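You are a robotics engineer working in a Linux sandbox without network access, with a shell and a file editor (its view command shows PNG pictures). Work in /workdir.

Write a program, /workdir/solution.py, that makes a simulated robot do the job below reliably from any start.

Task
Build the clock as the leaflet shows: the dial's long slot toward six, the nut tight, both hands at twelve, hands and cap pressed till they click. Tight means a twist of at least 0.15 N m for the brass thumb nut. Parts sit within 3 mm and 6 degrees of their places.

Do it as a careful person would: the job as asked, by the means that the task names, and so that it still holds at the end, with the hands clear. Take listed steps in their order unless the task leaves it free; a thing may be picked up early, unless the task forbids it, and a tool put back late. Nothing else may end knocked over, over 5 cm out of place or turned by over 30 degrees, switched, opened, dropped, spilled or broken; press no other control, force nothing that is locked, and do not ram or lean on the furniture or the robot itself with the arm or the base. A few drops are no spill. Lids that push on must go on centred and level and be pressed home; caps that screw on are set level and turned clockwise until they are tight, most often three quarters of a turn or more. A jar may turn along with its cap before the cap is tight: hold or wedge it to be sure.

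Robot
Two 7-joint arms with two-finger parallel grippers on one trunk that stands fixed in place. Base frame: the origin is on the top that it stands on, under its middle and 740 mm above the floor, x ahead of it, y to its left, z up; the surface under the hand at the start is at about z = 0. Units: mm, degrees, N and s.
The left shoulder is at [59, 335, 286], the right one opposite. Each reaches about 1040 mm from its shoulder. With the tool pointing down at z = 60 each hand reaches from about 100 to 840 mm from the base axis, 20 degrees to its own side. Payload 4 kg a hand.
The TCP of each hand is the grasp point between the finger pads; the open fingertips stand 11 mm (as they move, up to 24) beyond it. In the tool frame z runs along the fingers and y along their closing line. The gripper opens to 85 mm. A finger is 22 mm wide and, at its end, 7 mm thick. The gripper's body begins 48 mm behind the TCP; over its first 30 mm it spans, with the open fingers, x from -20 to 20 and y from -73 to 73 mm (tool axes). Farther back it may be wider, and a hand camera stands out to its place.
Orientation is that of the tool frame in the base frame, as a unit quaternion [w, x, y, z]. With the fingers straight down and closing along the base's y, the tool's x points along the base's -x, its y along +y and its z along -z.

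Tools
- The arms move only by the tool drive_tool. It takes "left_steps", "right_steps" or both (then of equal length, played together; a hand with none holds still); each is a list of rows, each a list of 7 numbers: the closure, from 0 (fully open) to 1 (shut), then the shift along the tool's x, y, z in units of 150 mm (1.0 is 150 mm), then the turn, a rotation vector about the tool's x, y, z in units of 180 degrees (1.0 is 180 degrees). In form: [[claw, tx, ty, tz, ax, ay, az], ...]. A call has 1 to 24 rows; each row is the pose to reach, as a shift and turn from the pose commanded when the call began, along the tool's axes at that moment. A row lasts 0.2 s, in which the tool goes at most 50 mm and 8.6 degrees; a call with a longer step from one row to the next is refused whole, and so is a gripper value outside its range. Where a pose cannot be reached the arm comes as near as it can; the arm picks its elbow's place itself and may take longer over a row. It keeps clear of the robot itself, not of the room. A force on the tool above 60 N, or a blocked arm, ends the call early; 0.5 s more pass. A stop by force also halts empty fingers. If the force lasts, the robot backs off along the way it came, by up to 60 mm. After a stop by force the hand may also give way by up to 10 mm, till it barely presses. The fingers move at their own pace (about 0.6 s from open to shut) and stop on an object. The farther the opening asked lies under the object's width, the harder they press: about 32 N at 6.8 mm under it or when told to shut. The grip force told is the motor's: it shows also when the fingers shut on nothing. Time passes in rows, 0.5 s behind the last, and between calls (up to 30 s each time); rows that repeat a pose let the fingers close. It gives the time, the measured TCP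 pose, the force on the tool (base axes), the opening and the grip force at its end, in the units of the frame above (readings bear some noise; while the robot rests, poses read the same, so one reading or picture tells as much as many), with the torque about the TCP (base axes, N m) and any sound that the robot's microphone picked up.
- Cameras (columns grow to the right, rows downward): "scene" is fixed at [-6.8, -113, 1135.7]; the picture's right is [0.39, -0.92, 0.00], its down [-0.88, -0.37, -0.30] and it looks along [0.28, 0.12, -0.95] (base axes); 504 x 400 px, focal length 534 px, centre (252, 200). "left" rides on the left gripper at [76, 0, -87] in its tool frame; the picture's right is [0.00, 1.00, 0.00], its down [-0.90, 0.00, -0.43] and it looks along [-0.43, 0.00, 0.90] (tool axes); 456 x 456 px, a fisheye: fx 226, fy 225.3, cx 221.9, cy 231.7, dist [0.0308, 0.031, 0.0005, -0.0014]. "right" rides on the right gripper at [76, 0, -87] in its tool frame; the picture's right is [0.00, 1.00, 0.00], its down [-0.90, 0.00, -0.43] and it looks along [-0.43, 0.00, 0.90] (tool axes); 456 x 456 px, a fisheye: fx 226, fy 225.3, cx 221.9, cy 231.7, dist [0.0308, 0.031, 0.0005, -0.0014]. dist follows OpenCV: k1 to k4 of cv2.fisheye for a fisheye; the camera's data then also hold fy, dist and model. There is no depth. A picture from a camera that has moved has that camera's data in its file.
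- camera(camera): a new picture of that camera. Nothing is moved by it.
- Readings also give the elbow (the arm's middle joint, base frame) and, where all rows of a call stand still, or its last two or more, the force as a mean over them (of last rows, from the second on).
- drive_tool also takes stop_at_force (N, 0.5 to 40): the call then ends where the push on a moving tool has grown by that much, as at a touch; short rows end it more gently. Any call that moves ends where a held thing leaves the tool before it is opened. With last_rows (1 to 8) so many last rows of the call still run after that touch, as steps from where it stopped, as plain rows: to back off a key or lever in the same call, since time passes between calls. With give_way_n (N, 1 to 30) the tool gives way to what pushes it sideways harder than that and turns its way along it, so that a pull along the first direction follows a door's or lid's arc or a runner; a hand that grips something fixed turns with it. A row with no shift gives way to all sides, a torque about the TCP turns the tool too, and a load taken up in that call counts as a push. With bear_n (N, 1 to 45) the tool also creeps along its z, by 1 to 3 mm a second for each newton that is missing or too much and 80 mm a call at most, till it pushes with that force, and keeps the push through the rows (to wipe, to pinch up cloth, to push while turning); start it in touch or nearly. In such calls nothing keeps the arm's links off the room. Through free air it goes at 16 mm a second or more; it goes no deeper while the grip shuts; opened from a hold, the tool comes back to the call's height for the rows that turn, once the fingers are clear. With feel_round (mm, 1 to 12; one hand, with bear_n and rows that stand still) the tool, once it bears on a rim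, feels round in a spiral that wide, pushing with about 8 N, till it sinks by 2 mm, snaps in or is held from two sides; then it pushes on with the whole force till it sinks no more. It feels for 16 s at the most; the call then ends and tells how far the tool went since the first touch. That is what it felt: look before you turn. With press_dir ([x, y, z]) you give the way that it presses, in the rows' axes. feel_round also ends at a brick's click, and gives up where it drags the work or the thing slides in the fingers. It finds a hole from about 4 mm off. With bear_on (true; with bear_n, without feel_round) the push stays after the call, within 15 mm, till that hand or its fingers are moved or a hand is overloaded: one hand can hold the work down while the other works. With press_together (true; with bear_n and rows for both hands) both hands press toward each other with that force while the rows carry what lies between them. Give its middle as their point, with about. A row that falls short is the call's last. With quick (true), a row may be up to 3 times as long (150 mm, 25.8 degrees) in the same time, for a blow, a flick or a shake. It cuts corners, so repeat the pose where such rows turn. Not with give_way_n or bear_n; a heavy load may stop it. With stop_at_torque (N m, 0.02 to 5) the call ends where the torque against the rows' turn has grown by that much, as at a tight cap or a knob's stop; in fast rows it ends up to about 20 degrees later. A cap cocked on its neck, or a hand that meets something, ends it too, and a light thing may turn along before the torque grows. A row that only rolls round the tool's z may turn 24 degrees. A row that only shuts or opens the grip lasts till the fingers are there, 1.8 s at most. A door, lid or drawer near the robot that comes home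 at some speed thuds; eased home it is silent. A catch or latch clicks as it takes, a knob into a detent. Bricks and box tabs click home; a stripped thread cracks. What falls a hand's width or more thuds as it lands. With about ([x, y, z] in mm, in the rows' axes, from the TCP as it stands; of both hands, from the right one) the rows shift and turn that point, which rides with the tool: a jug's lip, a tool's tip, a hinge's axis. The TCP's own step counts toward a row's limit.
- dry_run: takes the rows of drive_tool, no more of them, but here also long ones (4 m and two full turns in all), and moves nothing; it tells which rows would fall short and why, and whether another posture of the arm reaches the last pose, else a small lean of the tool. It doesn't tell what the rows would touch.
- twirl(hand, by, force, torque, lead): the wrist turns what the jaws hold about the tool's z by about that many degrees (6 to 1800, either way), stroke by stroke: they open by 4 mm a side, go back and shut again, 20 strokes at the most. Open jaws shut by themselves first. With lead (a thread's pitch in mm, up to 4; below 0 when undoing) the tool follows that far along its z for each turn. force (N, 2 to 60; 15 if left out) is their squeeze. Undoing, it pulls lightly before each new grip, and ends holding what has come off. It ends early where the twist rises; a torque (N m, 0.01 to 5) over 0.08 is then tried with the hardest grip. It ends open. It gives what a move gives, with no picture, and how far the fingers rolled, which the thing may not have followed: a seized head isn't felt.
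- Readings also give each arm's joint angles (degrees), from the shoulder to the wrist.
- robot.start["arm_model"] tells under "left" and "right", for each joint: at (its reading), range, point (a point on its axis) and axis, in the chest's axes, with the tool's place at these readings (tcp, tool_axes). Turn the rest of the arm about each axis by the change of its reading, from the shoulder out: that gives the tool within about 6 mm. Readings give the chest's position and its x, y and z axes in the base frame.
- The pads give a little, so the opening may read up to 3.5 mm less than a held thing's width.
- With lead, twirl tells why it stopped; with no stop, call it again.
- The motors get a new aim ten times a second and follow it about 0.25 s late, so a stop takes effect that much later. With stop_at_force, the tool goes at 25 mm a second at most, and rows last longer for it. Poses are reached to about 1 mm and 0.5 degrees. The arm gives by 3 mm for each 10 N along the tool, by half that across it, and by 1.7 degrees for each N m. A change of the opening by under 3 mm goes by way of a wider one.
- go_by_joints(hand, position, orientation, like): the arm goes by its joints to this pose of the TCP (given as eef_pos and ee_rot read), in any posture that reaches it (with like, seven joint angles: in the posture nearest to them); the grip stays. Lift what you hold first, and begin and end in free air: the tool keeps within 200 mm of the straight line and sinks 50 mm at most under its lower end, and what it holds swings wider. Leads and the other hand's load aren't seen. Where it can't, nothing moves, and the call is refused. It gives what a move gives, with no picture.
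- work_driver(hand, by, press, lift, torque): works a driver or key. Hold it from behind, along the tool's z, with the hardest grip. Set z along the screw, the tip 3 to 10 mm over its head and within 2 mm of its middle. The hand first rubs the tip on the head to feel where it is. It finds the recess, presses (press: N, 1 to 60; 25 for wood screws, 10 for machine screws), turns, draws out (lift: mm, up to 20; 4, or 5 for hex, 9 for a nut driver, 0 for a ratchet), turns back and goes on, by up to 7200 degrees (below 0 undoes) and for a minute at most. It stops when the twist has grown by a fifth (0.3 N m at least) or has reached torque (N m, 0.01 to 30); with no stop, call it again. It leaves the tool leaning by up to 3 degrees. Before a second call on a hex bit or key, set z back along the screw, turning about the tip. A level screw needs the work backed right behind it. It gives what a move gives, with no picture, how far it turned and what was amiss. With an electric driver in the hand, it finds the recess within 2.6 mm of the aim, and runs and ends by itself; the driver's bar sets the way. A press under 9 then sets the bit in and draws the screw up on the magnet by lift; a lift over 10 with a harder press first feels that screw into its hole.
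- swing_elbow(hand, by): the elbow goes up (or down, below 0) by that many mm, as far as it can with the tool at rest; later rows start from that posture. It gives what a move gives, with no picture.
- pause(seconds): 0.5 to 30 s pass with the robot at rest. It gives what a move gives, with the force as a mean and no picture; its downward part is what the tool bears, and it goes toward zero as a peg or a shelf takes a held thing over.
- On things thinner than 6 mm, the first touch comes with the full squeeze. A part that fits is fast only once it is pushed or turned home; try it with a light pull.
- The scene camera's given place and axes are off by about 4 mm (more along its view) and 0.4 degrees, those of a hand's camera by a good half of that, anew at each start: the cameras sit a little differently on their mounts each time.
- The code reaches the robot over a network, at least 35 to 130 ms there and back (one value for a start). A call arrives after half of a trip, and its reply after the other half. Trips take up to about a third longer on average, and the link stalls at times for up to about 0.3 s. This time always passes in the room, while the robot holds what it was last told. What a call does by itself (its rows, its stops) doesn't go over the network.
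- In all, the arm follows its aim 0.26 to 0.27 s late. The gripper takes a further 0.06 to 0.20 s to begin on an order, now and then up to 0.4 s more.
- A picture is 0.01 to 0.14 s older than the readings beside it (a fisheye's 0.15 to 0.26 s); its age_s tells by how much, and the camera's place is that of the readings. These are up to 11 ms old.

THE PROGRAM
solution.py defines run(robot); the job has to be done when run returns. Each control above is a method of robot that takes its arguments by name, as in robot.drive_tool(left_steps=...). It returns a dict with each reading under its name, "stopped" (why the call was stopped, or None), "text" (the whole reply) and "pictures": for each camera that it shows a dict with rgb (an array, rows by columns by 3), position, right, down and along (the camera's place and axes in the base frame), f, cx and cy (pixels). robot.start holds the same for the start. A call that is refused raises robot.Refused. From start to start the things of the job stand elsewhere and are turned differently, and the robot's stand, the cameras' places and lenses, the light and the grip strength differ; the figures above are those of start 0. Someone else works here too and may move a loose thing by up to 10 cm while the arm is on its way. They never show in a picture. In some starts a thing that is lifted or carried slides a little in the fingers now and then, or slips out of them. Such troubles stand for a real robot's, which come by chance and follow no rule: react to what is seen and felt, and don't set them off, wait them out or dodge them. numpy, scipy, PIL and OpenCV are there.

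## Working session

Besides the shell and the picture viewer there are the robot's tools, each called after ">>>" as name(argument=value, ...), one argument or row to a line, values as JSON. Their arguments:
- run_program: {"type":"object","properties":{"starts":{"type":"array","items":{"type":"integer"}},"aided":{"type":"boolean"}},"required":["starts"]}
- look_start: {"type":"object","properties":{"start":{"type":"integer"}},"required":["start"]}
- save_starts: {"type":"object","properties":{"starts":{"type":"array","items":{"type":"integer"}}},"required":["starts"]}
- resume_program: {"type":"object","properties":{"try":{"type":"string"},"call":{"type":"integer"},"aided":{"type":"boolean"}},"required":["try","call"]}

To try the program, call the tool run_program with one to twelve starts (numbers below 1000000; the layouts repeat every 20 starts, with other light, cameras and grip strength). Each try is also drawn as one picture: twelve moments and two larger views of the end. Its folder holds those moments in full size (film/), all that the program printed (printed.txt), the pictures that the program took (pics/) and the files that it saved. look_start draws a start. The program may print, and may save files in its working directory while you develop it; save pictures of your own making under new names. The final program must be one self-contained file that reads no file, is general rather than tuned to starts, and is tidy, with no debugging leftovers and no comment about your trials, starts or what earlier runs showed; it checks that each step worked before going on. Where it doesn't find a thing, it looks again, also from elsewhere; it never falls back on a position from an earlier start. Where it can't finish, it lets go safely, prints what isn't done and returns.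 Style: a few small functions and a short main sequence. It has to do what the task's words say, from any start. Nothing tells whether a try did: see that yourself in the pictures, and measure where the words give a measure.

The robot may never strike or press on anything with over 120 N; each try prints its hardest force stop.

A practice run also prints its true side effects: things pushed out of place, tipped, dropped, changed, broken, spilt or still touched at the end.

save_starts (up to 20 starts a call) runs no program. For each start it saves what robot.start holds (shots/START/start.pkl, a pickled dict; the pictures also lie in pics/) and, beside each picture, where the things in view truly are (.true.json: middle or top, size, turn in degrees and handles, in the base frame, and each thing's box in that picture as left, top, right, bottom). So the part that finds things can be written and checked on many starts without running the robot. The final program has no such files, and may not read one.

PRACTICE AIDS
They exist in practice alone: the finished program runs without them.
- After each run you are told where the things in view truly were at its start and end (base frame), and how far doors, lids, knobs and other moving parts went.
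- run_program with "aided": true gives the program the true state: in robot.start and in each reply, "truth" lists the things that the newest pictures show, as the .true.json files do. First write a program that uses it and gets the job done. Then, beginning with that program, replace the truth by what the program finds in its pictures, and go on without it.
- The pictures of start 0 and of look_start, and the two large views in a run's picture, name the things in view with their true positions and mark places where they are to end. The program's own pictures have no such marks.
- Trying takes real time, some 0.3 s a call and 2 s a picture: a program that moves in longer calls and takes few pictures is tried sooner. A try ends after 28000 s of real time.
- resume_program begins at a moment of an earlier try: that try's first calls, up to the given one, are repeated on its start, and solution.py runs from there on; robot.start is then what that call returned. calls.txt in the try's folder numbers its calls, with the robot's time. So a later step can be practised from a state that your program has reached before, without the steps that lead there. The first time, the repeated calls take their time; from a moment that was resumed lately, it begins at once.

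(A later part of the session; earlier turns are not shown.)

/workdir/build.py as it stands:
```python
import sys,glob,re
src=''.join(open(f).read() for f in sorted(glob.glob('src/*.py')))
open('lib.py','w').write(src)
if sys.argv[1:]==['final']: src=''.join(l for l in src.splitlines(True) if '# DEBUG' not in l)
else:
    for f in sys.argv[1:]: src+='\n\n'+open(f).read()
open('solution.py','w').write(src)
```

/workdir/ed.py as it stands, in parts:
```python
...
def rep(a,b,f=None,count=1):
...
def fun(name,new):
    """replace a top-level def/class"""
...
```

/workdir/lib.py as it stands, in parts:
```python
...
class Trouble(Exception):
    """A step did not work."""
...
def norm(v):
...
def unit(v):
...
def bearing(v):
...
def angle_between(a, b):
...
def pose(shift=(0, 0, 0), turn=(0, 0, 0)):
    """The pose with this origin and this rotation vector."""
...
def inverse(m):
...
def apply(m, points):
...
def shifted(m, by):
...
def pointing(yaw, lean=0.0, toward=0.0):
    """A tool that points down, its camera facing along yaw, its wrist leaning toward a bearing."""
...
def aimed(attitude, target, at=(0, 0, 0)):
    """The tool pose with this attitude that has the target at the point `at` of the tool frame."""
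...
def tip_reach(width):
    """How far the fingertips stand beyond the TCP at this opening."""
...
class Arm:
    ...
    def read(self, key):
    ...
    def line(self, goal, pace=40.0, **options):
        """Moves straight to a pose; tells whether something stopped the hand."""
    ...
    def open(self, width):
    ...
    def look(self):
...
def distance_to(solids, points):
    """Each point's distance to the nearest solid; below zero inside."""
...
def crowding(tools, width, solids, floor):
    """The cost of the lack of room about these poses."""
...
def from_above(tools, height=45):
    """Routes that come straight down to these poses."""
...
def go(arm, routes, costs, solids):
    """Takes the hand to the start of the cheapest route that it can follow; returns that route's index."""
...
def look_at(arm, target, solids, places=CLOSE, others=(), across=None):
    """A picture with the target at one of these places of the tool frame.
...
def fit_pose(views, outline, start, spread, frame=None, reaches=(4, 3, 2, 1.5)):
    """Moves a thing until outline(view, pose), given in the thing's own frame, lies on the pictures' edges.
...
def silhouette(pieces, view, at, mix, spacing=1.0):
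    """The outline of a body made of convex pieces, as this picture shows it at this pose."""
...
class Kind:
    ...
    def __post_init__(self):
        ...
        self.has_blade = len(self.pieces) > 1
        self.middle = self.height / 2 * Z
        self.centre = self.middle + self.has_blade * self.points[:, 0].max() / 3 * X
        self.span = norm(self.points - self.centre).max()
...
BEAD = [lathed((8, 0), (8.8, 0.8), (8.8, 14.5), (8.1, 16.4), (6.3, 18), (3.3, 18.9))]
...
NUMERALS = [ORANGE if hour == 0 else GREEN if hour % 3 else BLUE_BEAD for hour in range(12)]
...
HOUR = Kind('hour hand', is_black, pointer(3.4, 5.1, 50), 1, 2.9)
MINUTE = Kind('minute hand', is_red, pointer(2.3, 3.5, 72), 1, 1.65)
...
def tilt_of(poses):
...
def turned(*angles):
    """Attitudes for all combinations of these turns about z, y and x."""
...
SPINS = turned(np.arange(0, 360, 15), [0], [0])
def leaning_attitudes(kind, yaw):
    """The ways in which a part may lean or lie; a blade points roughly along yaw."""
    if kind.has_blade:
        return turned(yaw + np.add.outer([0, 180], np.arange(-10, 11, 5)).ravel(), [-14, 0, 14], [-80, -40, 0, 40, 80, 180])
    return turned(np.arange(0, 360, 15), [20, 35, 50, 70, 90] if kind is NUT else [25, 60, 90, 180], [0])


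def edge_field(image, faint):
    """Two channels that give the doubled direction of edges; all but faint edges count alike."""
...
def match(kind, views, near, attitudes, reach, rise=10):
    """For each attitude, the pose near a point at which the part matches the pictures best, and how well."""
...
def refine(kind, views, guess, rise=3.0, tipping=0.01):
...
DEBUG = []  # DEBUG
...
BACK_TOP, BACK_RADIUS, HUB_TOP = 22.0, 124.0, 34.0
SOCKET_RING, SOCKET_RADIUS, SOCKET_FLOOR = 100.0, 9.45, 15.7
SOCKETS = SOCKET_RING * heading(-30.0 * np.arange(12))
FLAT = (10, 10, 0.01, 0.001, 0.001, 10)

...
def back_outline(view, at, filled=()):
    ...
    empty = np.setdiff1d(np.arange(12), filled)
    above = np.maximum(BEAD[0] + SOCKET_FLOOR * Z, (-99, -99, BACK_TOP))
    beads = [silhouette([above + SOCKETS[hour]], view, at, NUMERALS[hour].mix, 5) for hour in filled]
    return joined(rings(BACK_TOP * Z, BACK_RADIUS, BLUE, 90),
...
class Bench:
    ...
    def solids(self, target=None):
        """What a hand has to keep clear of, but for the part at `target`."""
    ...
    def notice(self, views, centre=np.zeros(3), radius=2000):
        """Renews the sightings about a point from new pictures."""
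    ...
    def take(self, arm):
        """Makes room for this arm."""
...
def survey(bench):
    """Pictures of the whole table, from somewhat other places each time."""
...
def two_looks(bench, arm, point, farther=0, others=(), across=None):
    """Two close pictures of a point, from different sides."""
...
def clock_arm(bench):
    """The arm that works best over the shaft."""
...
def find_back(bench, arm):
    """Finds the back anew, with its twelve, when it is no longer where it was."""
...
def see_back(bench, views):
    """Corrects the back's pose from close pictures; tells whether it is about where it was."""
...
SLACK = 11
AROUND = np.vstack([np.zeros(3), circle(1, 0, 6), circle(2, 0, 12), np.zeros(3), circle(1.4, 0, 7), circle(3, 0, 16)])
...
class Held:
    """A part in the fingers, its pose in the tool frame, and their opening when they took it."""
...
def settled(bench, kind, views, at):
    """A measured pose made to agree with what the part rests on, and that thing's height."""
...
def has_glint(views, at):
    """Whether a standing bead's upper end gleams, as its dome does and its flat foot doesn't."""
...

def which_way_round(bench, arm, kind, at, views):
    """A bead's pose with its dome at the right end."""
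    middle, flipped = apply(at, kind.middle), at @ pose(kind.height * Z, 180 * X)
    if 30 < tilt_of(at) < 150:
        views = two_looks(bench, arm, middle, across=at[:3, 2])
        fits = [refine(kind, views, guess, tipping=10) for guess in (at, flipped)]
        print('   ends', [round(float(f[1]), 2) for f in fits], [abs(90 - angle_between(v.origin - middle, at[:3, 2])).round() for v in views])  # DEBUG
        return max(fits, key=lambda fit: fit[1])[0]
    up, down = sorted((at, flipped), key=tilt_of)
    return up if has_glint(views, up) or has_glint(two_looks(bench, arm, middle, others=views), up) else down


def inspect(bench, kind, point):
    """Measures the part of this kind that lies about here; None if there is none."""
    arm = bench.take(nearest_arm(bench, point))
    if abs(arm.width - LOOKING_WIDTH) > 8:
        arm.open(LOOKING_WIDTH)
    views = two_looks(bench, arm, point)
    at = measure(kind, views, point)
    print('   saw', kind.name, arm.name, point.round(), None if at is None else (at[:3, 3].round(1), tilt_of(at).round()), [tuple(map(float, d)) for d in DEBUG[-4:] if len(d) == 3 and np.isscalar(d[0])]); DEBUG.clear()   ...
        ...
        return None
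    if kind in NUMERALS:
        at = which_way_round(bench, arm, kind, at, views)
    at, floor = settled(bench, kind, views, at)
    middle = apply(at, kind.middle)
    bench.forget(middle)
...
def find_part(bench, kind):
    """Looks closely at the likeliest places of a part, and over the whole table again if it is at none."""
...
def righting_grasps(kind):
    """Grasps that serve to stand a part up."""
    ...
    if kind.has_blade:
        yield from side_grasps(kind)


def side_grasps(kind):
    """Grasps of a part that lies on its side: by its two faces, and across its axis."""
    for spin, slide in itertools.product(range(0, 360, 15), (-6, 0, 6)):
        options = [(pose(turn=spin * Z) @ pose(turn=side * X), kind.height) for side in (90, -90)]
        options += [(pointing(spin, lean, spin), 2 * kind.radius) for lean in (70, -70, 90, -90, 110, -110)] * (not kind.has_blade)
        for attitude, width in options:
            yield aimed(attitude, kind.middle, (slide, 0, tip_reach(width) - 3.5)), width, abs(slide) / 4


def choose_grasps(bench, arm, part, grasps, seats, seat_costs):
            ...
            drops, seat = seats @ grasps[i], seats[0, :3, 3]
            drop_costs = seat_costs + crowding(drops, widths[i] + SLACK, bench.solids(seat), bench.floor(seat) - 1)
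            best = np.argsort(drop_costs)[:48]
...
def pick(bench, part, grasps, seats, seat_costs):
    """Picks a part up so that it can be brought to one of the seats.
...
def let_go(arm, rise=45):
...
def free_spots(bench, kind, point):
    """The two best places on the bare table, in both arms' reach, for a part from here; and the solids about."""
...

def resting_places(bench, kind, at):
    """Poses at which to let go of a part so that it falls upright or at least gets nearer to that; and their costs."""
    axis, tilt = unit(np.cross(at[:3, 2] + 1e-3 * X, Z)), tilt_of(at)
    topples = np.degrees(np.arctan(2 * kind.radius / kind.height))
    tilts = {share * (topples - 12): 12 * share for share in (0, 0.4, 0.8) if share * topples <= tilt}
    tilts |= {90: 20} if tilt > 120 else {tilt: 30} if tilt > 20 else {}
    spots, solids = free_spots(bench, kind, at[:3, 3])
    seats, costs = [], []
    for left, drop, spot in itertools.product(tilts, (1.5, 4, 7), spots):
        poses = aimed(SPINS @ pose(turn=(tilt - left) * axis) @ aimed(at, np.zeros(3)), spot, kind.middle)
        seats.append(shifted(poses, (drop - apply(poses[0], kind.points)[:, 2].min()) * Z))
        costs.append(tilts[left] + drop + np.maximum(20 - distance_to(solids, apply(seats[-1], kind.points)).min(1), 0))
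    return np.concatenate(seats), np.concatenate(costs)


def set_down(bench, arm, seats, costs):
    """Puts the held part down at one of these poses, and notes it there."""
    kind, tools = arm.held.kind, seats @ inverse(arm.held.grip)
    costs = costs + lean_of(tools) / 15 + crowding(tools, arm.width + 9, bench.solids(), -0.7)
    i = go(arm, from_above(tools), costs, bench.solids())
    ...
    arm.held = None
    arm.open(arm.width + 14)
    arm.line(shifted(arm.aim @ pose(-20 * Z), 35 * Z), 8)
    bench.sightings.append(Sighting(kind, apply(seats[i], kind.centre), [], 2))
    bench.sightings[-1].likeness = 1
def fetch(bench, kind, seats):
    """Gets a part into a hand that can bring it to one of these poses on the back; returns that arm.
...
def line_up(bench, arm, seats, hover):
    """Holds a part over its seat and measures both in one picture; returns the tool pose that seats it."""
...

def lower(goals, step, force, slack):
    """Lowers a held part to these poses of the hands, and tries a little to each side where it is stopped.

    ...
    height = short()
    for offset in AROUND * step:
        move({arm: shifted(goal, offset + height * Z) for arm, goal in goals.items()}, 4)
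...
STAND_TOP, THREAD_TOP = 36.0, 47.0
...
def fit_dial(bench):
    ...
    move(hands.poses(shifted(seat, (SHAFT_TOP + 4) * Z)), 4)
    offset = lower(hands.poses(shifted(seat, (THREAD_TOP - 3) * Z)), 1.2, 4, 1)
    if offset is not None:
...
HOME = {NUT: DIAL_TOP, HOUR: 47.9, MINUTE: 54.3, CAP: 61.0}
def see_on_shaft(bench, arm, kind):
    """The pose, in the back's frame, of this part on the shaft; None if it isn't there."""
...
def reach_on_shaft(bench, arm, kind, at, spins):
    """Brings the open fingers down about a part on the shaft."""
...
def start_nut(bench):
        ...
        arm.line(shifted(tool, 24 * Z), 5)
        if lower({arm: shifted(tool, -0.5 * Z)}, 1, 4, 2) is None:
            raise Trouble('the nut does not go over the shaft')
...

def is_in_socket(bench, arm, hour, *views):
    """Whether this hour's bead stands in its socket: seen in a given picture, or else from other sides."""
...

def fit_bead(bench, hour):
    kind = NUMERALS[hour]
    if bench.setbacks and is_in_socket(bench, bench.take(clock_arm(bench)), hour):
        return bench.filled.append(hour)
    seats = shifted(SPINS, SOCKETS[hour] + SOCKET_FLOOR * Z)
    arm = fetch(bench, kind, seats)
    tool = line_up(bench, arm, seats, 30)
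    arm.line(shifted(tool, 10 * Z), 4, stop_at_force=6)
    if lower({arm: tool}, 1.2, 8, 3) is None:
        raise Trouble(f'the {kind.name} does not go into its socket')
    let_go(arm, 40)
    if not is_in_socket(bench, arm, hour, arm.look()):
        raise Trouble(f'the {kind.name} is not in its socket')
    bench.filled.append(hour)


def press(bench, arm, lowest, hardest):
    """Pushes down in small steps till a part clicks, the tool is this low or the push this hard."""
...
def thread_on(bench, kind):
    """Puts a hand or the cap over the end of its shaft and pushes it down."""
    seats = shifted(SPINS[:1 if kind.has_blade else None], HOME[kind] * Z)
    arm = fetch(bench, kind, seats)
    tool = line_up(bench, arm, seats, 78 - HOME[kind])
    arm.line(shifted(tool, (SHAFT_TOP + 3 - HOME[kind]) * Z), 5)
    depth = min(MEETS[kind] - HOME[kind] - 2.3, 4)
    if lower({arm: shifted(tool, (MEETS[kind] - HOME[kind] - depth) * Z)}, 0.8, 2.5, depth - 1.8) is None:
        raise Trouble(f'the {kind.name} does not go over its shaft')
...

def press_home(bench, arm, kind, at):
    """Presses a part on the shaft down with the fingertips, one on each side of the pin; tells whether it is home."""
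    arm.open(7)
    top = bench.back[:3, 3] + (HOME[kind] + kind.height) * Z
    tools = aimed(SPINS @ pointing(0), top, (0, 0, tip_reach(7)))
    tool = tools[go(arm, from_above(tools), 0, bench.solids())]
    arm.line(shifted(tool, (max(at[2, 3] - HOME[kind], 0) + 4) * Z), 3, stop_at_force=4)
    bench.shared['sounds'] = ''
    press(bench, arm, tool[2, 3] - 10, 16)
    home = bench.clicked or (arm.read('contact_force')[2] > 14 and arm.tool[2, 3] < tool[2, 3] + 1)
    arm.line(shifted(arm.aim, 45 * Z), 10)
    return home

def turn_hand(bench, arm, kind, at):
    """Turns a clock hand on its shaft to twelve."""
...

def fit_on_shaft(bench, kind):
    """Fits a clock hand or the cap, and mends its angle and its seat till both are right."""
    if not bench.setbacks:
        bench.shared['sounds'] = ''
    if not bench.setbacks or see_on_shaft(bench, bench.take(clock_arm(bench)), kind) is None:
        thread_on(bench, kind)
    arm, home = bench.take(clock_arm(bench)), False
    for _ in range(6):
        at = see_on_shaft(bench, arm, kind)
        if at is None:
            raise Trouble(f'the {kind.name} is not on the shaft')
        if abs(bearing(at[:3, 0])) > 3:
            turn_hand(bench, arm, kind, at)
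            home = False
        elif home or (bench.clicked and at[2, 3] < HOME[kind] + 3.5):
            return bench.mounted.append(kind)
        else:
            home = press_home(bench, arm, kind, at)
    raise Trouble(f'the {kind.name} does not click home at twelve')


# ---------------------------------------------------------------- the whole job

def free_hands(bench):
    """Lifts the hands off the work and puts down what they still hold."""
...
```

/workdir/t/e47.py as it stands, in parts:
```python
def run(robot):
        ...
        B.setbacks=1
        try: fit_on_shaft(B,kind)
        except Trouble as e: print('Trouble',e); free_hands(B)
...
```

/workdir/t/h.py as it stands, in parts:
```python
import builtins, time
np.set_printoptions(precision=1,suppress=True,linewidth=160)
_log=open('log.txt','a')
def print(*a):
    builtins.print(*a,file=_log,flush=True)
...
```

```bash
cd /workdir && cat > /tmp/e.py <<'EOF'
exec(open('ed.py').read())
rep('''    above = np.maximum(BEAD[0] + SOCKET_FLOOR * Z, (-99, -99, BACK_TOP))
    beads = [silhouette([above + SOCKETS[hour]], view''','''    beads = [silhouette([SEATED_BEAD + SOCKETS[hour]], view''')
rep('''FLAT = (10, 10''','''SEATED_BEAD = np.maximum(BEAD[0] + SOCKET_FLOOR * Z, (-99, -99, BACK_TOP))
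FLAT = (10, 10''')
fun('is_in_socket','''
def shows_seated(bench, view, hour):
    """Whether a picture shows this hour's bead upright in its socket."""
    kind, socket = NUMERALS[hour], bench.back @ pose(SOCKETS[hour])
    seat = shifted(socket, SOCKET_FLOOR * Z)
    _, scores = match(kind, [view], apply(seat, kind.centre), seat[None], 3, 0)
    at, share = fit_pose([view], lambda *seen: silhouette([SEATED_BEAD], *seen, kind.mix), socket,
                         (3, 3, 0.01, 0.01, 0.01, 0.01), reaches=(3, 2, 1.5, 1.5))
    print('   socket', hour, (at - socket)[:2, 3], round(float(scores[0]), 2), round(share, 2))  # DEBUG
    return scores[0] > 0.55 and share > 0.66 and norm((at - socket)[:2, 3]) < 1.8


def is_in_socket(bench, arm, hour, lead, *views):
    """Whether the pictures that show this hour's bead seated outnumber the others by a lead; takes more as needed."""
    views, votes = list(views), 0
    for k in range(5):
        if len(views) == k:
            views.append(look_at(arm, apply(bench.back, SOCKETS[hour] + BACK_TOP * Z), bench.solids(), others=views))
        if not see_back(bench, views[-1:]):
            find_back(bench, arm)
            continue
        votes += 1 if shows_seated(bench, views[-1], hour) else -1
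        if not -2 < votes < lead:
            break
    return votes > 0
''')
fun('fit_bead','''
def fit_bead(bench, hour):
    kind = NUMERALS[hour]
    if bench.setbacks and is_in_socket(bench, bench.take(clock_arm(bench)), hour, 2):
        return bench.filled.append(hour)
    seats = shifted(SPINS, SOCKETS[hour] + SOCKET_FLOOR * Z)
    arm = fetch(bench, kind, seats)
    tool = line_up(bench, arm, seats, 30)
    arm.line(shifted(tool, 10 * Z), 4, stop_at_force=6)
    offset = lower({arm: tool}, 1.2 * AROUND[:7], 8, 2)
    if offset is None:
        raise Trouble(f'the {kind.name} does not go into its socket')
    let_go(arm, 40)
    if not is_in_socket(bench, arm, hour, 1 + offset.any(), arm.look()):
        raise Trouble(f'the {kind.name} is not in its socket')
    bench.filled.append(hour)
''')
rep("def lower(goals, step, force, slack):","def lower(goals, offsets, force, slack):")
rep("and tries a little to each side where it is stopped.","with one offset after another where it is stopped.")
rep("for offset in AROUND * step:","for offset in offsets:")
rep("(THREAD_TOP - 3) * Z)), 1.2, 4, 1)","(THREAD_TOP - 3) * Z)), 1.2 * AROUND, 4, 1)")
rep("shifted(tool, -0.5 * Z)}, 1, 4, 2)","shifted(tool, -0.5 * Z)}, AROUND, 4, 2)")
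rep("* Z)}, 0.8, 2.5, depth - 1.8)","* Z)}, 0.8 * AROUND, 2.5, depth - 1.8)")
EOF
python3 -c "exec(open('/tmp/e.py').read())"
for d in runs/045_* runs/048_*; do awk '/== done the nut tight/{f=1} /== done the green bead at 11/{f=0} f&&/lower/{s=$0} f&&/== done/&&s{sub(/.*lower \[[^]]*\] /,"",s); split(s,a," "); printf "%s ", a[1]}END{print ""}' $d/log.txt; done | grep . | head -8
awk '/== done the hour hand/{f=1} f{print}' data/048_start97/log.txt | grep -v "press\|lower\|~ drive_tool None" | cut -c1-190
```

```text
1.1 -0.1 0.2 -0.4 0.0 0.8 -0.3 0.2 -0.6 0.1 -0.8 
0.4 2.0 0.3 1.4 0.0 0.6 0.1 0.5 -0.6 -0.2 -0.2 
0.1 0.4 -0.8 0.3 -0.1 0.4 -0.2 0.4 -0.7 -0.6 1.6 
-0.5 -0.4 -0.2 0.7 -0.6 0.2 0.0 -0.1 -0.7 0.2 0.1 
0.5 0.7 0.3 0.0 -0.5 0.1 -0.7 -0.9 -0.2 0.4 -0.5 
-0.7 -0.1 0.1 -0.0 0.8 -0.5 -0.1 -0.7 -0.0 -0.5 -0.1 
0.3 -0.1 -0.2 -0.4 -0.0 -0.1 -0.1 0.2 -0.8 0.3 0.2 
0.6 0.0 0.4 -0.6 1.7 0.3 -0.9 0.0 0.6 -0.7 0.3 
== done the hour hand 1325.3
   saw minute hand right [ 211. -344.   10.] (array([ 191. , -354. ,    7.6]), np.float64(87.0)) [(0.0, 0.41, 0.54), (87.0, 0.95, 0.69), (72.0, 0.5, 0.63), (60.0, 0.65, 0.57)]
   pick left lean 19.0 yaw 25.0 cost 20.2
   width 6.5 6.4
   down left [210.7 -17.9  12.6] tilt 45.0 lean 48.0
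   saw minute hand left [233. -24.  18.] (array([208.2, -21.1,   7.7]), np.float64(89.0)) [(0.0, 0.44, 0.63), (89.0, 0.85, 0.78), (45.0, 0.7, 0.73), (3.0, 0.52, 0.7)]
   pick left lean 5.0 yaw -10.0 cost 17.1
   width 6.4 6.4
   down left [212.1 -19.2  12.7] tilt 45.0 lean 45.0
   saw minute hand left [217. -43.  13.] (array([209. , -20.3,   7.6]), np.float64(80.0)) [(0.0, 0.59, 0.56), (80.0, 0.66, 0.75), (94.0, 0.62, 0.6), (66.0, 0.48, 0.59)]
   pick left lean 10.0 yaw -71.0 cost 19.2
   width 6.3 6.4
   down left [212.3 -19.9  12.7] tilt 45.0 lean 45.0
   saw minute hand left [212. -44.  15.] (array([208.8, -19.2,   9.1]), np.float64(88.0)) [(0.0, 0.4, 0.6), (88.0, 0.67, 0.76), (64.0, 0.5, 0.66), (79.0, 0.49, 0.66)]
   pick left lean 3.0 yaw -98.0 cost 17.1
   width 6.2 6.4
   down left [212.2 -19.7  12.6] tilt 45.0 lean 45.0
   saw minute hand left [212. -44.  14.] (array([208.3, -19.8,   6.6]), np.float64(85.0)) [(0.0, 0.55, 0.58), (85.0, 0.56, 0.76), (64.0, 0.65, 0.65), (89.0, 0.57, 0.65)]
   pick left lean 5.0 yaw -85.0 cost 18.5
   width 6.1 6.4
   down left [212.3 -19.8  12.7] tilt 45.0 lean 45.0
Trouble: the minute hand will not stand.
   back [ 372.7 -146.9] 175.7 0.65
   on shaft minute hand [ 0.2 -0.2 48.7] -0.8 0.41 0.22
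   saw minute hand right [193. -49.  10.] (array([188.2, -22.9,   6.9]), np.float64(175.0)) [(0.0, 0.69, 0.81), (5.0, 0.8, 0.85), (175.0, 0.97, 0.81), (38.0, 0.68, 0.8)]
Trouble: the minute hand cannot be grasped where it lies.
   back [ 372.3 -147. ] 175.7 0.85
   on shaft minute hand [-0.1 -0.2 48.8] 1.6 0.44 0.24
   saw minute hand right [194. -51.  10.] (array([188.5, -22.5,   1.2]), np.float64(0.0)) [(0.0, 0.92, 0.85)]
   pick right lean 0.0 yaw 87.0 cost 3.8
   width 15.9 16.0
   back [ 372.1 -146.7] 175.7 0.86
   held minute hand [ 0.5  1.  -0.1] [0.  0.  1.4] 0.76
   back [ 372.3 -147.1] 175.7 0.69
   on shaft minute hand [ 0.1 -1.  56. ] 1.4 0.63 0.71
   back [ 372.2 -146.8] 175.7 0.64
   on shaft minute hand [-0.3  0.3 54.2] 0.2 0.86 0.76
== done the minute hand 1819.6
   saw cap right [ 302. -444.   10.] (array([ 303.6, -441.5,   12.4]), np.float64(0.0)) [(0.0, 0.96, 0.91)]
   pick right lean 0.0 yaw -45.0 cost 0.0
   width 13.6 13.8
   back [ 371.3 -147.4] 175.7 0.86
   held cap [-0.2 -0.2  0. ] [-0.  0.  0.] 0.95
     ~ drive_tool snap None
   back [ 372.1 -146.8] 175.7 0.87
   on shaft cap [ 0.1 -0.2 62.3] 0.0 0.77 0.61
== done the cap 1868.4
The clock is built.
```

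```bash
cd /workdir && awk '/== done the hour hand/{f=1} f{print}' runs/035_start77/log.txt | grep -v "press\|lower\|~ drive_tool None" | cut -c1-190; for s in 87 93; do awk '/== done the hour hand/{f=1} f{print}' runs/04*_start$s/log.txt | grep "saw\|pick\|down\|Trouble" | cut -c1-190; done; grep -n "minute\|hour" -i shots/17/pics/*.true.json | head
```

```text
== done the hour hand 1048.8
   saw minute hand right [ 210. -346.   10.] (array([ 189. , -353.4,    4.2]), np.float64(86.0)) [(0.0, 0.39, 0.56), (86.0, 0.93, 0.72), (72.0, 0.61, 0.65), (53.0, 0.55, 0.62)]
   pick left lean 34.0 yaw 24.0 cost 21.0
   width 6.7 6.4
   down left [209.3 -42.1  12.6] tilt 45.0 lean 54.0
   saw minute hand left [187. -36.  18.] (array([210.2, -41.1,  -1.9]), np.float64(1.0)) [(0.0, 0.65, 0.52), (1.0, 0.99, 0.85), (3.0, 0.98, 0.81), (4.0, 0.98, 0.79)]
   pick left lean 1.0 yaw -169.0 cost 3.8
   width 15.5 16.0
   back [ 367.8 -145.3] 175.2 0.8
   held minute hand [ 0.  -0.3 -0. ] [-0.  0. -0.] 0.92
     ~ drive_tool snap None
   back [ 367.8 -145.9] 175.1 0.74
   on shaft minute hand [-0.2 -0.1 55.5] -0.8 0.89 0.66
== done the minute hand 1156.6
   saw cap right [ 304. -446.   10.] (array([ 302.4, -439.5,   11.9]), np.float64(0.0)) [(0.0, 0.67, 0.86), (22.0, 0.72, 0.83), (176.0, 0.7, 0.81), (84.0, 0.75, 0.8)]
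   pick right lean 0.0 yaw -60.0 cost 0.0
   width 14.0 13.8
   back [ 367.8 -144.1] 175.1 0.83
   held cap [-2.2  0.7  0. ] [ 0.  0. -0.] 1.0
     ~ drive_tool snap None
   back [ 367.6 -144.2] 175.1 0.83
   on shaft cap [ 0.2 -0.3 62.1] 0.0 0.81 0.58
== done the cap 1204.9
The clock is built.
   saw minute hand right [ 340. -362.   10.] (array([ 336.4, -337.7,   12.5]), np.float64(0.0)) [(0.0, 0.95, 0.87)]
   pick right lean 0.0 yaw 100.0 cost 0.0
   saw cap right [ 177. -380.   10.] (array([ 176.1, -377.7,    0.5]), np.float64(0.0)) [(0.0, 1.0, 0.81)]
   pick right lean 45.0 yaw -60.0 cost 9.3
   down right [210.  -60.    1.5] tilt 0.0 lean 45.0
   saw cap right [210. -60.   7.] (array([211.2, -59.9,  -0.3]), np.float64(0.0)) [(0.0, 0.95, 0.82)]
   pick right lean 0.0 yaw 75.0 cost 0.0
   saw minute hand right [ 356. -312.   10.] (array([ 340.6, -284.5,   12.2]), np.float64(0.0)) [(0.0, 0.96, 0.87)]
   pick left lean 0.0 yaw 106.0 cost 0.3
   saw cap right [ 175. -318.   10.] (array([ 176.3, -316.8,   -1.5]), np.float64(0.0)) [(0.0, 0.71, 0.73), (178.0, 0.69, 0.77), (99.0, 0.68, 0.73), (13.0, 0.61, 0.73)]
   pick left lean 12.0 yaw -180.0 cost 3.8
shots/17/pics/000_left.true.json:1:{"time_s": 0.0, "things": [{"name": "oak clock back", "centre": [360.0, -146.0, 33.0], "size": [250.0, 275.0, 67.0], "yaw": 86.0, "tilt": 0, "foot_top_z": [0.0, 67.0], "box": [-4, 32, 152, 220]}, {"name": "orange glass bead", "centre": [193.0, 198.0, 10.0], "size": [18.0, 18.0, 19.0], "yaw": 161.0, "tilt": 0, "foot_top_z": [0.0, 19.0], "box": [278, 3, 298, 22]}, {"name": "green glass bead", "centre": [437.0, 22.0, 10.0], "size": [18.0, 18.0, 19.0], "yaw": 179.0, "tilt": 0, "foot_top_z": [0.0, 19.0], "box": [159, 169, 173, 183]}, {"name": "green glass bead", "centre": [300.0, 360.0, 10.0], "size":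 [18.0, 18.0, 19.0], "yaw": -148.0, "tilt": 0, "foot_top_z": [0.0, 19.0], "box": [374, 91, 393, 109]}, {"name": "blue glass bead", "centre": [445.0, 89.0, 19.0], "size": [18.0, 18.0, 19.0], "yaw": -90.0, "tilt": 0, "foot_top_z": [9.0, 28.0], "box": [204, 174, 217, 188]}, {"name": "green glass bead", "centre": [227.0, 24.0, 9.0], "size": [18.0, 18.0, 19.0], "yaw": -26.0, "tilt": 93, "foot_top_z": [-4.0, 21.0], "box": [152, 25, 172, 43]}, {"name": "green glass bead", "centre": [246.0, 353.0, 10.0], "size": [18.0, 18.0, 19.0], "yaw": -173.0, "tilt": 0, "foot_top_z": [0.0, 19.0], "box": [371, 55, 393, 75]}, {"name": "blue glass bead", "centre": [431.0, 285.0, 10.0], "size": [18.0, 18.0, 19.0], "yaw": 77.0, "tilt": 0, "foot_top_z": [0.0, 19.0], "box": [328, 168, 342, 182]}, {"name": "green glass bead", "centre": [229.0, 209.0, 10.0], "size": [18.0, 18.0, 19.0], "yaw": -12.0, "tilt": 0, "foot_top_z": [0.0, 19.0], "box": [286, 28, 305, 43]}, {"name": "green glass bead", "centre": [311.0, 290.0, 10.0], "size": [18.0, 18.0, 19.0], "yaw": -57.0, "tilt": 0, "foot_top_z": [0.0, 19.0], "box": [336, 91, 354, 107]}, {"name": "blue glass bead", "centre": [79.0, 216.0, 10.0], "size": [18.0, 18.0, 19.0], "yaw": -139.0, "tilt": 0, "foot_top_z": [0.0, 19.0]}, {"name": "green glass bead", "centre": [188.0, 147.0, 10.0], "size": [18.0, 18.0, 19.0], "yaw": -158.0, "tilt": 0, "foot_top_z": [0.0, 19.0], "box": [244, -2, 260, 14]}, {"name": "green glass bead", "centre": [187.0, 8.0, 10.0], "size": [18.0, 18.0, 19.0], "yaw": -81.0, "tilt": 0, "foot_top_z": [0.0, 19.0], "box": [141, 0, 161, 19]}, {"name": "sand dollar dial", "centre": [413.0, -445.0, 38.0], "size": [150.0, 150.0, 4.0], "yaw": -90.0, "tilt": 0, "foot_top_z": [36.0, 40.0], "box": [-57, 139, -12, 222]}, {"name": "brass thumb nut", "centre":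 [453.0, -354.0, 17.0], "size": [24.0, 24.0, 9.0], "yaw": -155.0, "tilt": 0, "foot_top_z": [12.0, 21.0], "box": [-11, 193, 1, 206]}, {"name": "short hour hand", "centre": [207.0, -539.0, 3.0], "size": [16.0, 58.0, 6.0], "yaw": -92.0, "tilt": 0, "foot_top_z": [0.0, 7.0]}]}
shots/17/pics/000_right.true.json:1:{"time_s": 0.0, "things": [{"name": "oak clock back", "centre": [360.0, -146.0, 33.0], "size": [250.0, 275.0, 67.0], "yaw": 86.0, "tilt": 0, "foot_top_z": [0.0, 67.0], "box": [253, 56, 393, 216]}, {"name": "orange glass bead", "centre": [193.0, 198.0, 10.0], "size": [18.0, 18.0, 19.0], "yaw": 161.0, "tilt": 0, "foot_top_z": [0.0, 19.0], "box": [454, 82, 471, 100]}, {"name": "green glass bead", "centre": [437.0, 22.0, 10.0], "size": [18.0, 18.0, 19.0], "yaw": 179.0, "tilt": 0, "foot_top_z": [0.0, 19.0], "box": [386, 182, 397, 193]}, {"name": "green glass bead", "centre": [300.0, 360.0, 10.0], "size": [18.0, 18.0, 19.0], "yaw": -148.0, "tilt": 0, "foot_top_z": [0.0, 19.0], "box": [484, 143, 495, 155]}, {"name": "blue glass bead", "centre": [445.0, 89.0, 19.0], "size": [18.0, 18.0, 19.0], "yaw": -90.0, "tilt": 0, "foot_top_z": [9.0, 28.0], "box": [410, 190, 420, 200]}, {"name": "green glass bead", "centre": [227.0, 24.0, 9.0], "size": [18.0, 18.0, 19.0], "yaw": -26.0, "tilt": 93, "foot_top_z": [-4.0, 21.0], "box": [399, 78, 416, 95]}, {"name": "green glass bead", "centre": [246.0, 353.0, 10.0], "size": [18.0, 18.0, 19.0], "yaw": -173.0, "tilt": 0, "foot_top_z": [0.0, 19.0], "box": [487, 124, 490, 131]}, {"name": "blue glass bead", "centre": [431.0, 285.0, 10.0], "size": [18.0, 18.0, 19.0], "yaw": 77.0, "tilt": 0, "foot_top_z": [0.0, 19.0], "box": [458, 189, 468, 198]}, {"name": "green glass bead", "centre": [229.0, 209.0, 10.0], "size": [18.0, 18.0, 19.0], "yaw": -12.0,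 "tilt": 0, "foot_top_z": [0.0, 19.0], "box": [456, 100, 470, 114]}, {"name": "green glass bead", "centre": [311.0, 290.0, 10.0], "size": [18.0, 18.0, 19.0], "yaw": -57.0, "tilt": 0, "foot_top_z": [0.0, 19.0], "box": [469, 142, 481, 154]}, {"name": "blue glass bead", "centre": [79.0, 216.0, 10.0], "size": [18.0, 18.0, 19.0], "yaw": -139.0, "tilt": 0, "foot_top_z": [0.0, 19.0]}, {"name": "green glass bead", "centre": [188.0, 147.0, 10.0], "size": [18.0, 18.0, 19.0], "yaw": -158.0, "tilt": 0, "foot_top_z": [0.0, 19.0], "box": [440, 73, 458, 92]}, {"name": "green glass bead", "centre": [187.0, 8.0, 10.0], "size": [18.0, 18.0, 19.0], "yaw": -81.0, "tilt": 0, "foot_top_z": [0.0, 19.0], "box": [394, 56, 412, 73]}, {"name": "sand dollar dial", "centre": [413.0, -445.0, 38.0], "size": [150.0, 150.0, 4.0], "yaw": -90.0, "tilt": 0, "foot_top_z": [36.0, 40.0], "box": [110, 122, 201, 215]}, {"name": "brass thumb nut", "centre": [453.0, -354.0, 17.0], "size": [24.0, 24.0, 9.0], "yaw": -155.0, "tilt": 0, "foot_top_z": [12.0, 21.0], "box": [204, 182, 217, 196]}, {"name": "short hour hand", "centre": [207.0, -539.0, 3.0], "size": [16.0, 58.0, 6.0], "yaw": -92.0, "tilt": 0, "foot_top_z": [0.0, 7.0], "box": [92, 40, 114, 75]}]}
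shots/17/pics/000_scene.true.json:1:{"time_s": 0.0, "things": [{"name": "oak clock back", "centre": [360.0, -146.0, 33.0], "size": [250.0, 275.0, 67.0], "yaw": 86.0, "tilt": 0, "foot_top_z": [0.0, 67.0], "box": [226, 139, 332, 249]}, {"name": "orange glass bead", "centre": [193.0, 198.0, 10.0], "size": [18.0, 18.0, 19.0], "yaw": 161.0, "tilt": 0, "foot_top_z": [0.0, 19.0], "box": [122, 256, 132, 266]}, {"name": "green glass bead", "centre": [437.0, 22.0, 10.0], "size": [18.0, 18.0, 19.0], "yaw": 179.0, "tilt": 0, "foot_top_z": [0.0, 19.0], "box": [204, 159, 212, 168]}, {"name": "green glass bead", "centre": [300.0, 360.0, 10.0], "size": [18.0, 18.0, 19.0], "yaw": -148.0, "tilt": 0, "foot_top_z": [0.0, 19.0], "box": [57, 212, 67, 221]}, {"name": "blue glass bead", "centre": [445.0, 89.0, 19.0], "size": [18.0, 18.0, 19.0], "yaw": -90.0, "tilt": 0, "foot_top_z": [9.0, 28.0], "box": [176, 154, 185, 164]}, {"name": "green glass bead", "centre": [227.0, 24.0, 9.0], "size": [18.0, 18.0, 19.0], "yaw": -26.0, "tilt": 93, "foot_top_z": [-4.0, 21.0], "box": [199, 241, 210, 251]}, {"name": "green glass bead", "centre": [246.0, 353.0, 10.0], "size": [18.0, 18.0, 19.0], "yaw": -173.0, "tilt": 0, "foot_top_z": [0.0, 19.0], "box": [56, 235, 66, 244]}, {"name": "blue glass bead", "centre": [431.0, 285.0, 10.0], "size": [18.0, 18.0, 19.0], "yaw": 77.0, "tilt": 0, "foot_top_z": [0.0, 19.0], "box": [96, 162, 105, 171]}, {"name": "green glass bead", "centre": [229.0, 209.0, 10.0], "size": [18.0, 18.0, 19.0], "yaw": -12.0, "tilt": 0, "foot_top_z": [0.0, 19.0], "box": [119, 241, 128, 250]}, {"name": "green glass bead", "centre": [311.0, 290.0, 10.0], "size": [18.0, 18.0, 19.0], "yaw": -57.0, "tilt": 0, "foot_top_z": [0.0, 19.0], "box": [88, 208, 97, 217]}, {"name": "blue glass bead", "centre":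 [79.0, 216.0, 10.0], "size": [18.0, 18.0, 19.0], "yaw": -139.0, "tilt": 0, "foot_top_z": [0.0, 19.0], "box": [108, 308, 119, 317]}, {"name": "green glass bead", "centre": [188.0, 147.0, 10.0], "size": [18.0, 18.0, 19.0], "yaw": -158.0, "tilt": 0, "foot_top_z": [0.0, 19.0], "box": [145, 259, 154, 268]}, {"name": "green glass bead", "centre": [187.0, 8.0, 10.0], "size": [18.0, 18.0, 19.0], "yaw": -81.0, "tilt": 0, "foot_top_z": [0.0, 19.0], "box": [207, 258, 216, 268]}, {"name": "sand dollar dial", "centre": [413.0, -445.0, 38.0], "size": [150.0, 150.0, 4.0], "yaw": -90.0, "tilt": 0, "foot_top_z": [36.0, 40.0], "box": [373, 137, 438, 195]}, {"name": "brass thumb nut", "centre": [453.0, -354.0, 17.0], "size": [24.0, 24.0, 9.0], "yaw": -155.0, "tilt": 0, "foot_top_z": [12.0, 21.0], "box": [358, 150, 369, 160]}, {"name": "short hour hand", "centre": [207.0, -539.0, 3.0], "size": [16.0, 58.0, 6.0], "yaw": -92.0, "tilt": 0, "foot_top_z": [0.0, 7.0], "box": [451, 253, 460, 267]}]}
```

```bash
cd /workdir && cat > /tmp/e.py <<'EOF'
exec(open('ed.py').read())
rep("1.2 * AROUND[:7], 8, 2)","1.2 * AROUND[:7], 8, 2.3)")
fun('which_way_round','''
def which_way_round(bench, arm, kind, at, views):
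    """A bead's or a clock hand's pose with its foot at the right end."""
    middle, flipped = apply(at, kind.middle), at @ kind.flip
    up, down = sorted((at, flipped), key=tilt_of)
    if kind.has_blade and tilt_of(up) < 20:
        views = two_looks(bench, arm, middle, across=at[:3, 0])
        (_, upright), (down, inverted) = (refine(kind, views, guess, tipping=5) for guess in (up, down))
        print('   faces', round(upright, 2), round(inverted, 2), tilt_of(at).round(), [abs(90 - angle_between(v.origin - middle, at[:3, 0])).round() for v in views])  # DEBUG
        return down if inverted > upright + 0.02 else up
    if kind not in NUMERALS:
        return at
    if tilt_of(up) > 30:
        views = two_looks(bench, arm, middle, across=at[:3, 2])
        fits = [refine(kind, views, guess, tipping=10) for guess in (at, flipped)]
        print('   ends', [round(float(f[1]), 2) for f in fits], [abs(90 - angle_between(v.origin - middle, at[:3, 2])).round() for v in views])  # DEBUG
        return max(fits, key=lambda fit: fit[1])[0]
    return up if has_glint(views, up) or has_glint(two_looks(bench, arm, middle, others=views), up) else down
''')
rep('''    if kind in NUMERALS:
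        at = which_way_round(bench, arm, kind, at, views)
    at, floor = settled(bench, kind, views, at)
''','''    at, floor = settled(bench, kind, views, which_way_round(bench, arm, kind, at, views))
''')
rep('''        self.middle = self.height / 2 * Z
''','''        self.middle, self.flip = self.height / 2 * Z, pose(self.height * Z, 180 * X)
''')
rep('''    if kind.has_blade:
        yield from side_grasps(kind)
''','''    if kind.has_blade:
        yield from side_grasps(kind)
        for way, lean in itertools.product((1, -1), (0, 40, 45, 55, 60, 65)):
            corner = (-11 * way * (lean > 0), 0, tip_reach(2 * kind.radius))
            yield kind.flip @ aimed(pointing(90 - 90 * way, lean), Z - 3 * X, corner), 2 * kind.radius, 0
''')
fun('side_grasps','''
def side_grasps(kind):
    """Grasps of a part that lies on its side: by its two faces, and across its axis."""
    for spin, slide, depth in itertools.product(range(0, 360, 15), (-6, 0, 6), (3.5, 0, -2)[:1 + 2 * kind.has_blade]):
        options = [(pose(turn=spin * Z) @ pose(turn=side * X), kind.height) for side in (90, -90)]
        options += [(pointing(spin, lean, spin), 2 * kind.radius) for lean in (70, -70, 90, -90, 110, -110)] * (not kind.has_blade)
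        for attitude, width in options:
            yield aimed(attitude, kind.middle, (slide, 0, tip_reach(width) - depth)), width, abs(slide) / 4 + abs(depth - 3.5) / 4
''')
rep("crowding(drops, widths[i] + SLACK, bench.solids(seat)","crowding(drops, widths[i] + 6, bench.solids(seat)")
fun('resting_places','''
def resting_places(bench, kind, at):
    """Poses at which to let go of a part so that it falls upright or at least gets nearer to that; and their costs."""
    axis, tilt = unit(np.cross(at[:3, 2] + 1e-3 * X, Z)), tilt_of(at)
    topples = np.degrees(np.arctan(2 * kind.radius / kind.height))
    tilts = {share * (topples - 12): 12 * share for share in (0, 0.4, 0.8) if share * topples <= tilt}
    tilts |= {90: 20} if tilt > 120 else {tilt: 30} if tilt > 20 else {}
    attitudes = [(pose(turn=(tilt - left) * axis) @ aimed(at, np.zeros(3)), cost) for left, cost in tilts.items()]
    if kind.has_blade and tilt > 120:
        attitudes = [(pose(turn=-pitch * Y), pitch / 2 - 30) for pitch in (60, 66, 72)] + [(kind.flip, 50)]
    spots, solids = free_spots(bench, kind, at[:3, 3])
    seats, costs = [], []
    for (attitude, cost), drop, spot in itertools.product(attitudes, (1.5, 4, 7, 12), spots):
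        poses = aimed(SPINS @ attitude, spot, kind.middle)
        seats.append(shifted(poses, (drop - apply(poses[0], kind.points)[:, 2].min()) * Z))
        room = distance_to(solids, apply(seats[-1], kind.points) * [1, 1, 0]).min(1)
        costs.append(cost + drop + np.maximum(20 - room, 0))
    return np.concatenate(seats), np.concatenate(costs)
''')
rep("crowding(tools, arm.width + 9, bench.solids(), -0.7)","crowding(tools, arm.width + 6, bench.solids(), -0.7)")
rep('''    arm.open(arm.width + 14)
    arm.line(shifted(arm.aim @ pose(-20 * Z), 35 * Z), 8)
''','''    arm.open(arm.width + (14 if abs(tools[i, 2, 1]) < 0.3 else 6))
    arm.line(arm.aim @ pose(-40 * Z), 5)
    arm.line(shifted(arm.aim, 25 * Z), 10)
''')
fun('press_home','''
def press_home(bench, arm, kind, at):
    """Presses a part on the shaft down with the fingertips, one on each side of the pin."""
    arm.open(7)
    top = bench.back[:3, 3] + (HOME[kind] + kind.height) * Z
    tools = aimed(SPINS @ pointing(0), top, (0, 0, tip_reach(7)))
    tool = tools[go(arm, from_above(tools), 0, bench.solids())]
    arm.line(shifted(tool, (max(at[2, 3] - HOME[kind], 0) + 4) * Z), 3, stop_at_force=4)
    press(bench, arm, tool[2, 3] - 10, 16)
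    arm.line(shifted(arm.aim, 45 * Z), 10)
''')
fun('turn_hand','''
def grip_on_shaft(bench, arm, kind, at):
    reach_on_shaft(bench, arm, kind, at, turned([-15, 0, 15, 165, 180, 195], [0], [0]) if kind.has_blade else SPINS)
    arm.open(0)


def turn_hand(bench, arm, kind, at):
    """Turns a clock hand on its shaft to twelve."""
    grip_on_shaft(bench, arm, kind, at)
    arm.line(arm.aim @ pose(turn=bearing(at[:3, 0]) * Z))
    let_go(arm)


def take_off(bench, arm, kind, at):
    """Draws a part off the shaft and keeps it in the fingers."""
    grip_on_shaft(bench, arm, kind, at)
    arm.held = Held(kind, inverse(arm.tool) @ bench.back @ at, arm.width)
    arm.line(shifted(arm.aim, 40 * Z), 2)
''')
fun('fit_on_shaft','''
def fit_on_shaft(bench, kind):
    """Fits a clock hand or the cap, and mends its angle and its seat till both are right."""
    if not bench.setbacks:
        bench.shared['sounds'] = ''
    if not bench.setbacks or see_on_shaft(bench, bench.take(clock_arm(bench)), kind) is None:
        thread_on(bench, kind)
    arm, presses = bench.take(clock_arm(bench)), 0
    for _ in range(7):
        at = see_on_shaft(bench, arm, kind)
        if at is None:
            raise Trouble(f'the {kind.name} is not on the shaft')
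        if abs(bearing(at[:3, 0])) > 3:
            turn_hand(bench, arm, kind, at)
        elif bench.clicked:
            return bench.mounted.append(kind)
        elif presses < 2:
            press_home(bench, arm, kind, at)
            presses += 1
        else:
            take_off(bench, arm, kind, at)
            break
    raise Trouble(f'the {kind.name} does not click home at twelve')
''')
rep('''    seats = shifted(SPINS[:1 if kind.has_blade else None], HOME[kind] * Z)
    arm = fetch(bench, kind, seats)
''','''    seats = shifted(SPINS[:1 if kind.has_blade else None], HOME[kind] * Z)
    arm = fetch(bench, kind, seats)
    bench.shared['sounds'] = ''
''')
EOF
python3 -c "exec(open('/tmp/e.py').read())"
cat t/e47.py; grep -n "" runs/048_start97/calls.txt | awk '$2>1324 && $2<1330'; grep -n "done finding\|done the dial on" runs/048_start97/log.txt; awk '$2>70 && $2<90' runs/048_start97/calls.txt | tr '\n' ';'; grep -h "~ drive_tool snap\|pop" -c runs/04[58]*/log.txt | tr '\n' ' '
```

```text
def run(robot):
    B=resumed(robot,'035_start65',(301.3,-46.5,0.3),(363,-345)); B.dial_is_on=True; B.mounted.append(NUT); a=min(B.arms,key=lambda a:a.tool[2,3])
    def T():
        r=robot.camera(camera=clock_arm(B).name); return [(t['name'].split()[1],t['centre'],t['yaw'],t['tilt']) for t in r['truth'] if t['name'].split()[-1] in('back','hand','cap')]
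    a.line(shifted(a.aim,50*Z)); survey(B); B.notice(B.overviews)
    for kind,off in ((HOUR,35),(MINUTE,-9),(CAP,0)):
        B.setbacks=0; B.shared['sounds']=''
        seats = shifted(turned([off],[0],[0]) if kind.has_blade else SPINS, HOME[kind] * Z)
        arm = fetch(B, kind, seats)
        tool = line_up(B, arm, seats, 78 - HOME[kind])
        arm.line(shifted(tool, (SHAFT_TOP + 3 - HOME[kind]) * Z), 5)
        lower({arm: shifted(tool, max(MEETS[kind] - 4 - HOME[kind], 2.3) * Z)}, 0.8, 2.5, 1.3)
        let_go(arm); print('left loose',T(),B.shared['sounds'].strip())
        B.setbacks=1
        try: fit_on_shaft(B,kind)
        except Trouble as e: print('Trouble',e); free_hands(B)
        print('==',T(),B.shared['reply']['time'])
630:630 1325.3 s go_by_joints
631:631 1325.4 s camera
4:== done finding the parts 76.8
33:== done the dial on the shaft 188.2
43 70.3 s drive_tool;44 70.4 s camera;45 71.2 s drive_tool;46 73.2 s drive_tool;47 73.2 s camera;48 75.0 s drive_tool;49 75.1 s camera;50 76.8 s drive_tool;51 76.9 s camera;52 82.4 s go_by_joints;53 86.9 s go_by_joints;3 3 3 3 3 3 3 3 0 0 3 3 3 3 3 2 3 3 
```

```bash
cd /workdir && cat > t/e50.py <<'EOF'
def run(robot):
    B=resumed(robot,'048_start97',(372.5,-147,175.7),(413,-445))
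    survey(B); B.notice(B.overviews)
    def T(kind):
        a=min(B.arms,key=lambda a:a.tool[2,3]); r=robot.camera(camera=a.name)
        print('TRUE',[(t['name'].split()[1],t['centre'],t['yaw'],t['tilt']) for t in r['truth'] if kind.name in t['name']],B.shared['reply']['time'])
    def right(kind):
        for k in range(4):
            part=find_part(B,kind); T(kind)
            if tilt_of(part.pose)<20: return part
            places=resting_places(B,kind,part.pose)
            arm=pick(B,part,righting_grasps(kind),*places)
            if not arm: print('no grasp'); return
            set_down(B,arm,*places)
    def invert(part):
        part.pose=part.pose@part.kind.flip
        places=resting_places(B,part.kind,part.pose)
        arm=pick(B,part,righting_grasps(part.kind),*places)
        if not arm: print('no grasp'); return
        set_down(B,arm,*places)
    for kind in (MINUTE,HOUR):
        try:
            for k in range(2):
                part=right(kind)
                if part: print('invert'); invert(part)
            right(kind)
        except Trouble as e: print('Trouble',e); free_hands(B)
EOF
python3 build.py t/h.py t/rs.py t/e50.py
```

```text
(no output)
```

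>>> resume_program(
  try="048_start97",
  call=51,
  aided=true,
)

```text
start 97: the program ran to its end; ended at 344 s after 123 calls; force stops 0; side effects: none; picture: runs/051_start97/film.png
truly, at the start (base frame, mm): oak clock back middle [360.0, -146.0, 33.0], turned 86.0 degrees; orange glass bead middle [193.0, 198.0, 10.0], turned 161.0 degrees; green glass bead middle [437.0, 22.0, 10.0], turned 179.0 degrees; green glass bead middle [300.0, 360.0, 10.0], turned -148.0 degrees; blue glass bead middle [445.0, 89.0, 19.0], turned -90.0 degrees; green glass bead middle [227.0, 24.0, 9.0], turned -26.0 degrees; green glass bead middle [246.0, 353.0, 10.0], turned -173.0 degrees; blue glass bead middle [431.0, 285.0, 10.0], turned 77.0 degrees; green glass bead middle [229.0, 209.0, 10.0], turned -12.0 degrees; green glass bead middle [311.0, 290.0, 10.0], turned -57.0 degrees; blue glass bead middle [79.0, 216.0, 10.0], turned -139.0 degrees; green glass bead middle [188.0, 147.0, 10.0], turned -158.0 degrees; green glass bead middle [187.0, 8.0, 10.0], turned -81.0 degrees; sand dollar dial middle [413.0, -445.0, 38.0], turned -90.0 degrees; brass thumb nut middle [453.0, -354.0, 17.0], turned -155.0 degrees; short hour hand middle [207.0, -539.0, 3.0], turned -92.0 degrees
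truly, at the end (base frame, mm): oak clock back middle [360.0, -146.0, 33.0], turned 86.0 degrees; orange glass bead middle [193.0, 198.0, 10.0], turned 161.0 degrees; green glass bead middle [437.0, 22.0, 10.0], turned 179.0 degrees; green glass bead middle [300.0, 360.0, 10.0], turned -148.0 degrees; blue glass bead middle [445.0, 89.0, 19.0], turned -90.0 degrees; green glass bead middle [227.0, 24.0, 9.0], turned -26.0 degrees; green glass bead middle [246.0, 353.0, 10.0], turned -173.0 degrees; blue glass bead middle [431.0, 285.0, 10.0], turned 77.0 degrees; green glass bead middle [229.0, 209.0, 10.0], turned -12.0 degrees; green glass bead middle [311.0, 290.0, 10.0], turned -57.0 degrees; blue glass bead middle [79.0, 216.0, 10.0], turned -139.0 degrees; green glass bead middle [188.0, 147.0, 10.0], turned -158.0 degrees; green glass bead middle [187.0, 8.0, 10.0], turned -81.0 degrees; sand dollar dial middle [413.0, -445.0, 38.0], turned -90.0 degrees; brass thumb nut middle [453.0, -354.0, 17.0], turned -155.0 degrees; short hour hand middle [207.0, -539.0, 3.0], turned -92.0 degrees
Trouble the fingers met something beside the hour hand [cpu 76]
```

```bash
cd /workdir && cut -c1-210 runs/051_start97/log.txt
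```

```text
   saw minute hand right [ 216. -339.   10.] (array([ 190.4, -354. ,    7.6]), np.float64(89.0)) [(0.0, 0.37, 0.54), (89.0, 0.83, 0.75), (45.0, 0.6, 0.65), (82.0, 0.63, 0.64)]
TRUE [] 117.9
   pick left lean 18.0 yaw 26.0 cost 17.2
   width 6.3 6.4
   down left [208.3 -61.5   7.1] tilt 45.0 lean 48.0
   saw minute hand left [192. -45.  13.] (array([207.3, -62.8,   0. ]), np.float64(0.0)) [(0.0, 0.96, 0.82)]
   faces 0.99 0.72 0.0 [np.float64(1.0), np.float64(3.0)]
TRUE [] 201.2
invert
   pick left lean 0.0 yaw 139.0 cost 51.5
   width 16.0 16.0
   down left [210.  -60.    7.9] tilt 180.0 lean 0.0
   saw minute hand left [193. -43.   5.] (array([210.6, -60.9,   0.5]), np.float64(0.0)) [(0.0, 0.99, 0.9)]
   faces 0.87 0.69 0.0 [np.float64(2.0), np.float64(1.0)]
TRUE [] 242.4
invert
   pick left lean 0.0 yaw 135.0 cost 51.5
   width 16.0 16.0
   down left [210.  -60.    7.9] tilt 180.0 lean 0.0
   saw minute hand left [193. -43.   5.] (array([210.3, -59.5,   0.7]), np.float64(0.0)) [(0.0, 0.96, 0.91)]
   faces 0.99 0.68 0.0 [np.float64(2.0), np.float64(2.0)]
TRUE [] 281.5
   saw hour hand right [ 217. -539.   10.] (array([ 186.6, -538. ,   -0.2]), np.float64(0.0)) [(0.0, 0.93, 0.74)]
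   faces 0.96 0.77 0.0 [np.float64(1.0), np.float64(0.0)]
TRUE [('hour', [207.0, -539.0, 3.0], -92.0, 0)] 325.6
invert
   pick right lean 65.0 yaw -2.0 cost 23.7
     ~ drive_tool None stopped in row 11 (right hand): the force on the tool changed by as mu
   miss [0.2 0.3 3.5] [ 0.4  0.1 -0.4]
Trouble the fingers met something beside the hour hand
```

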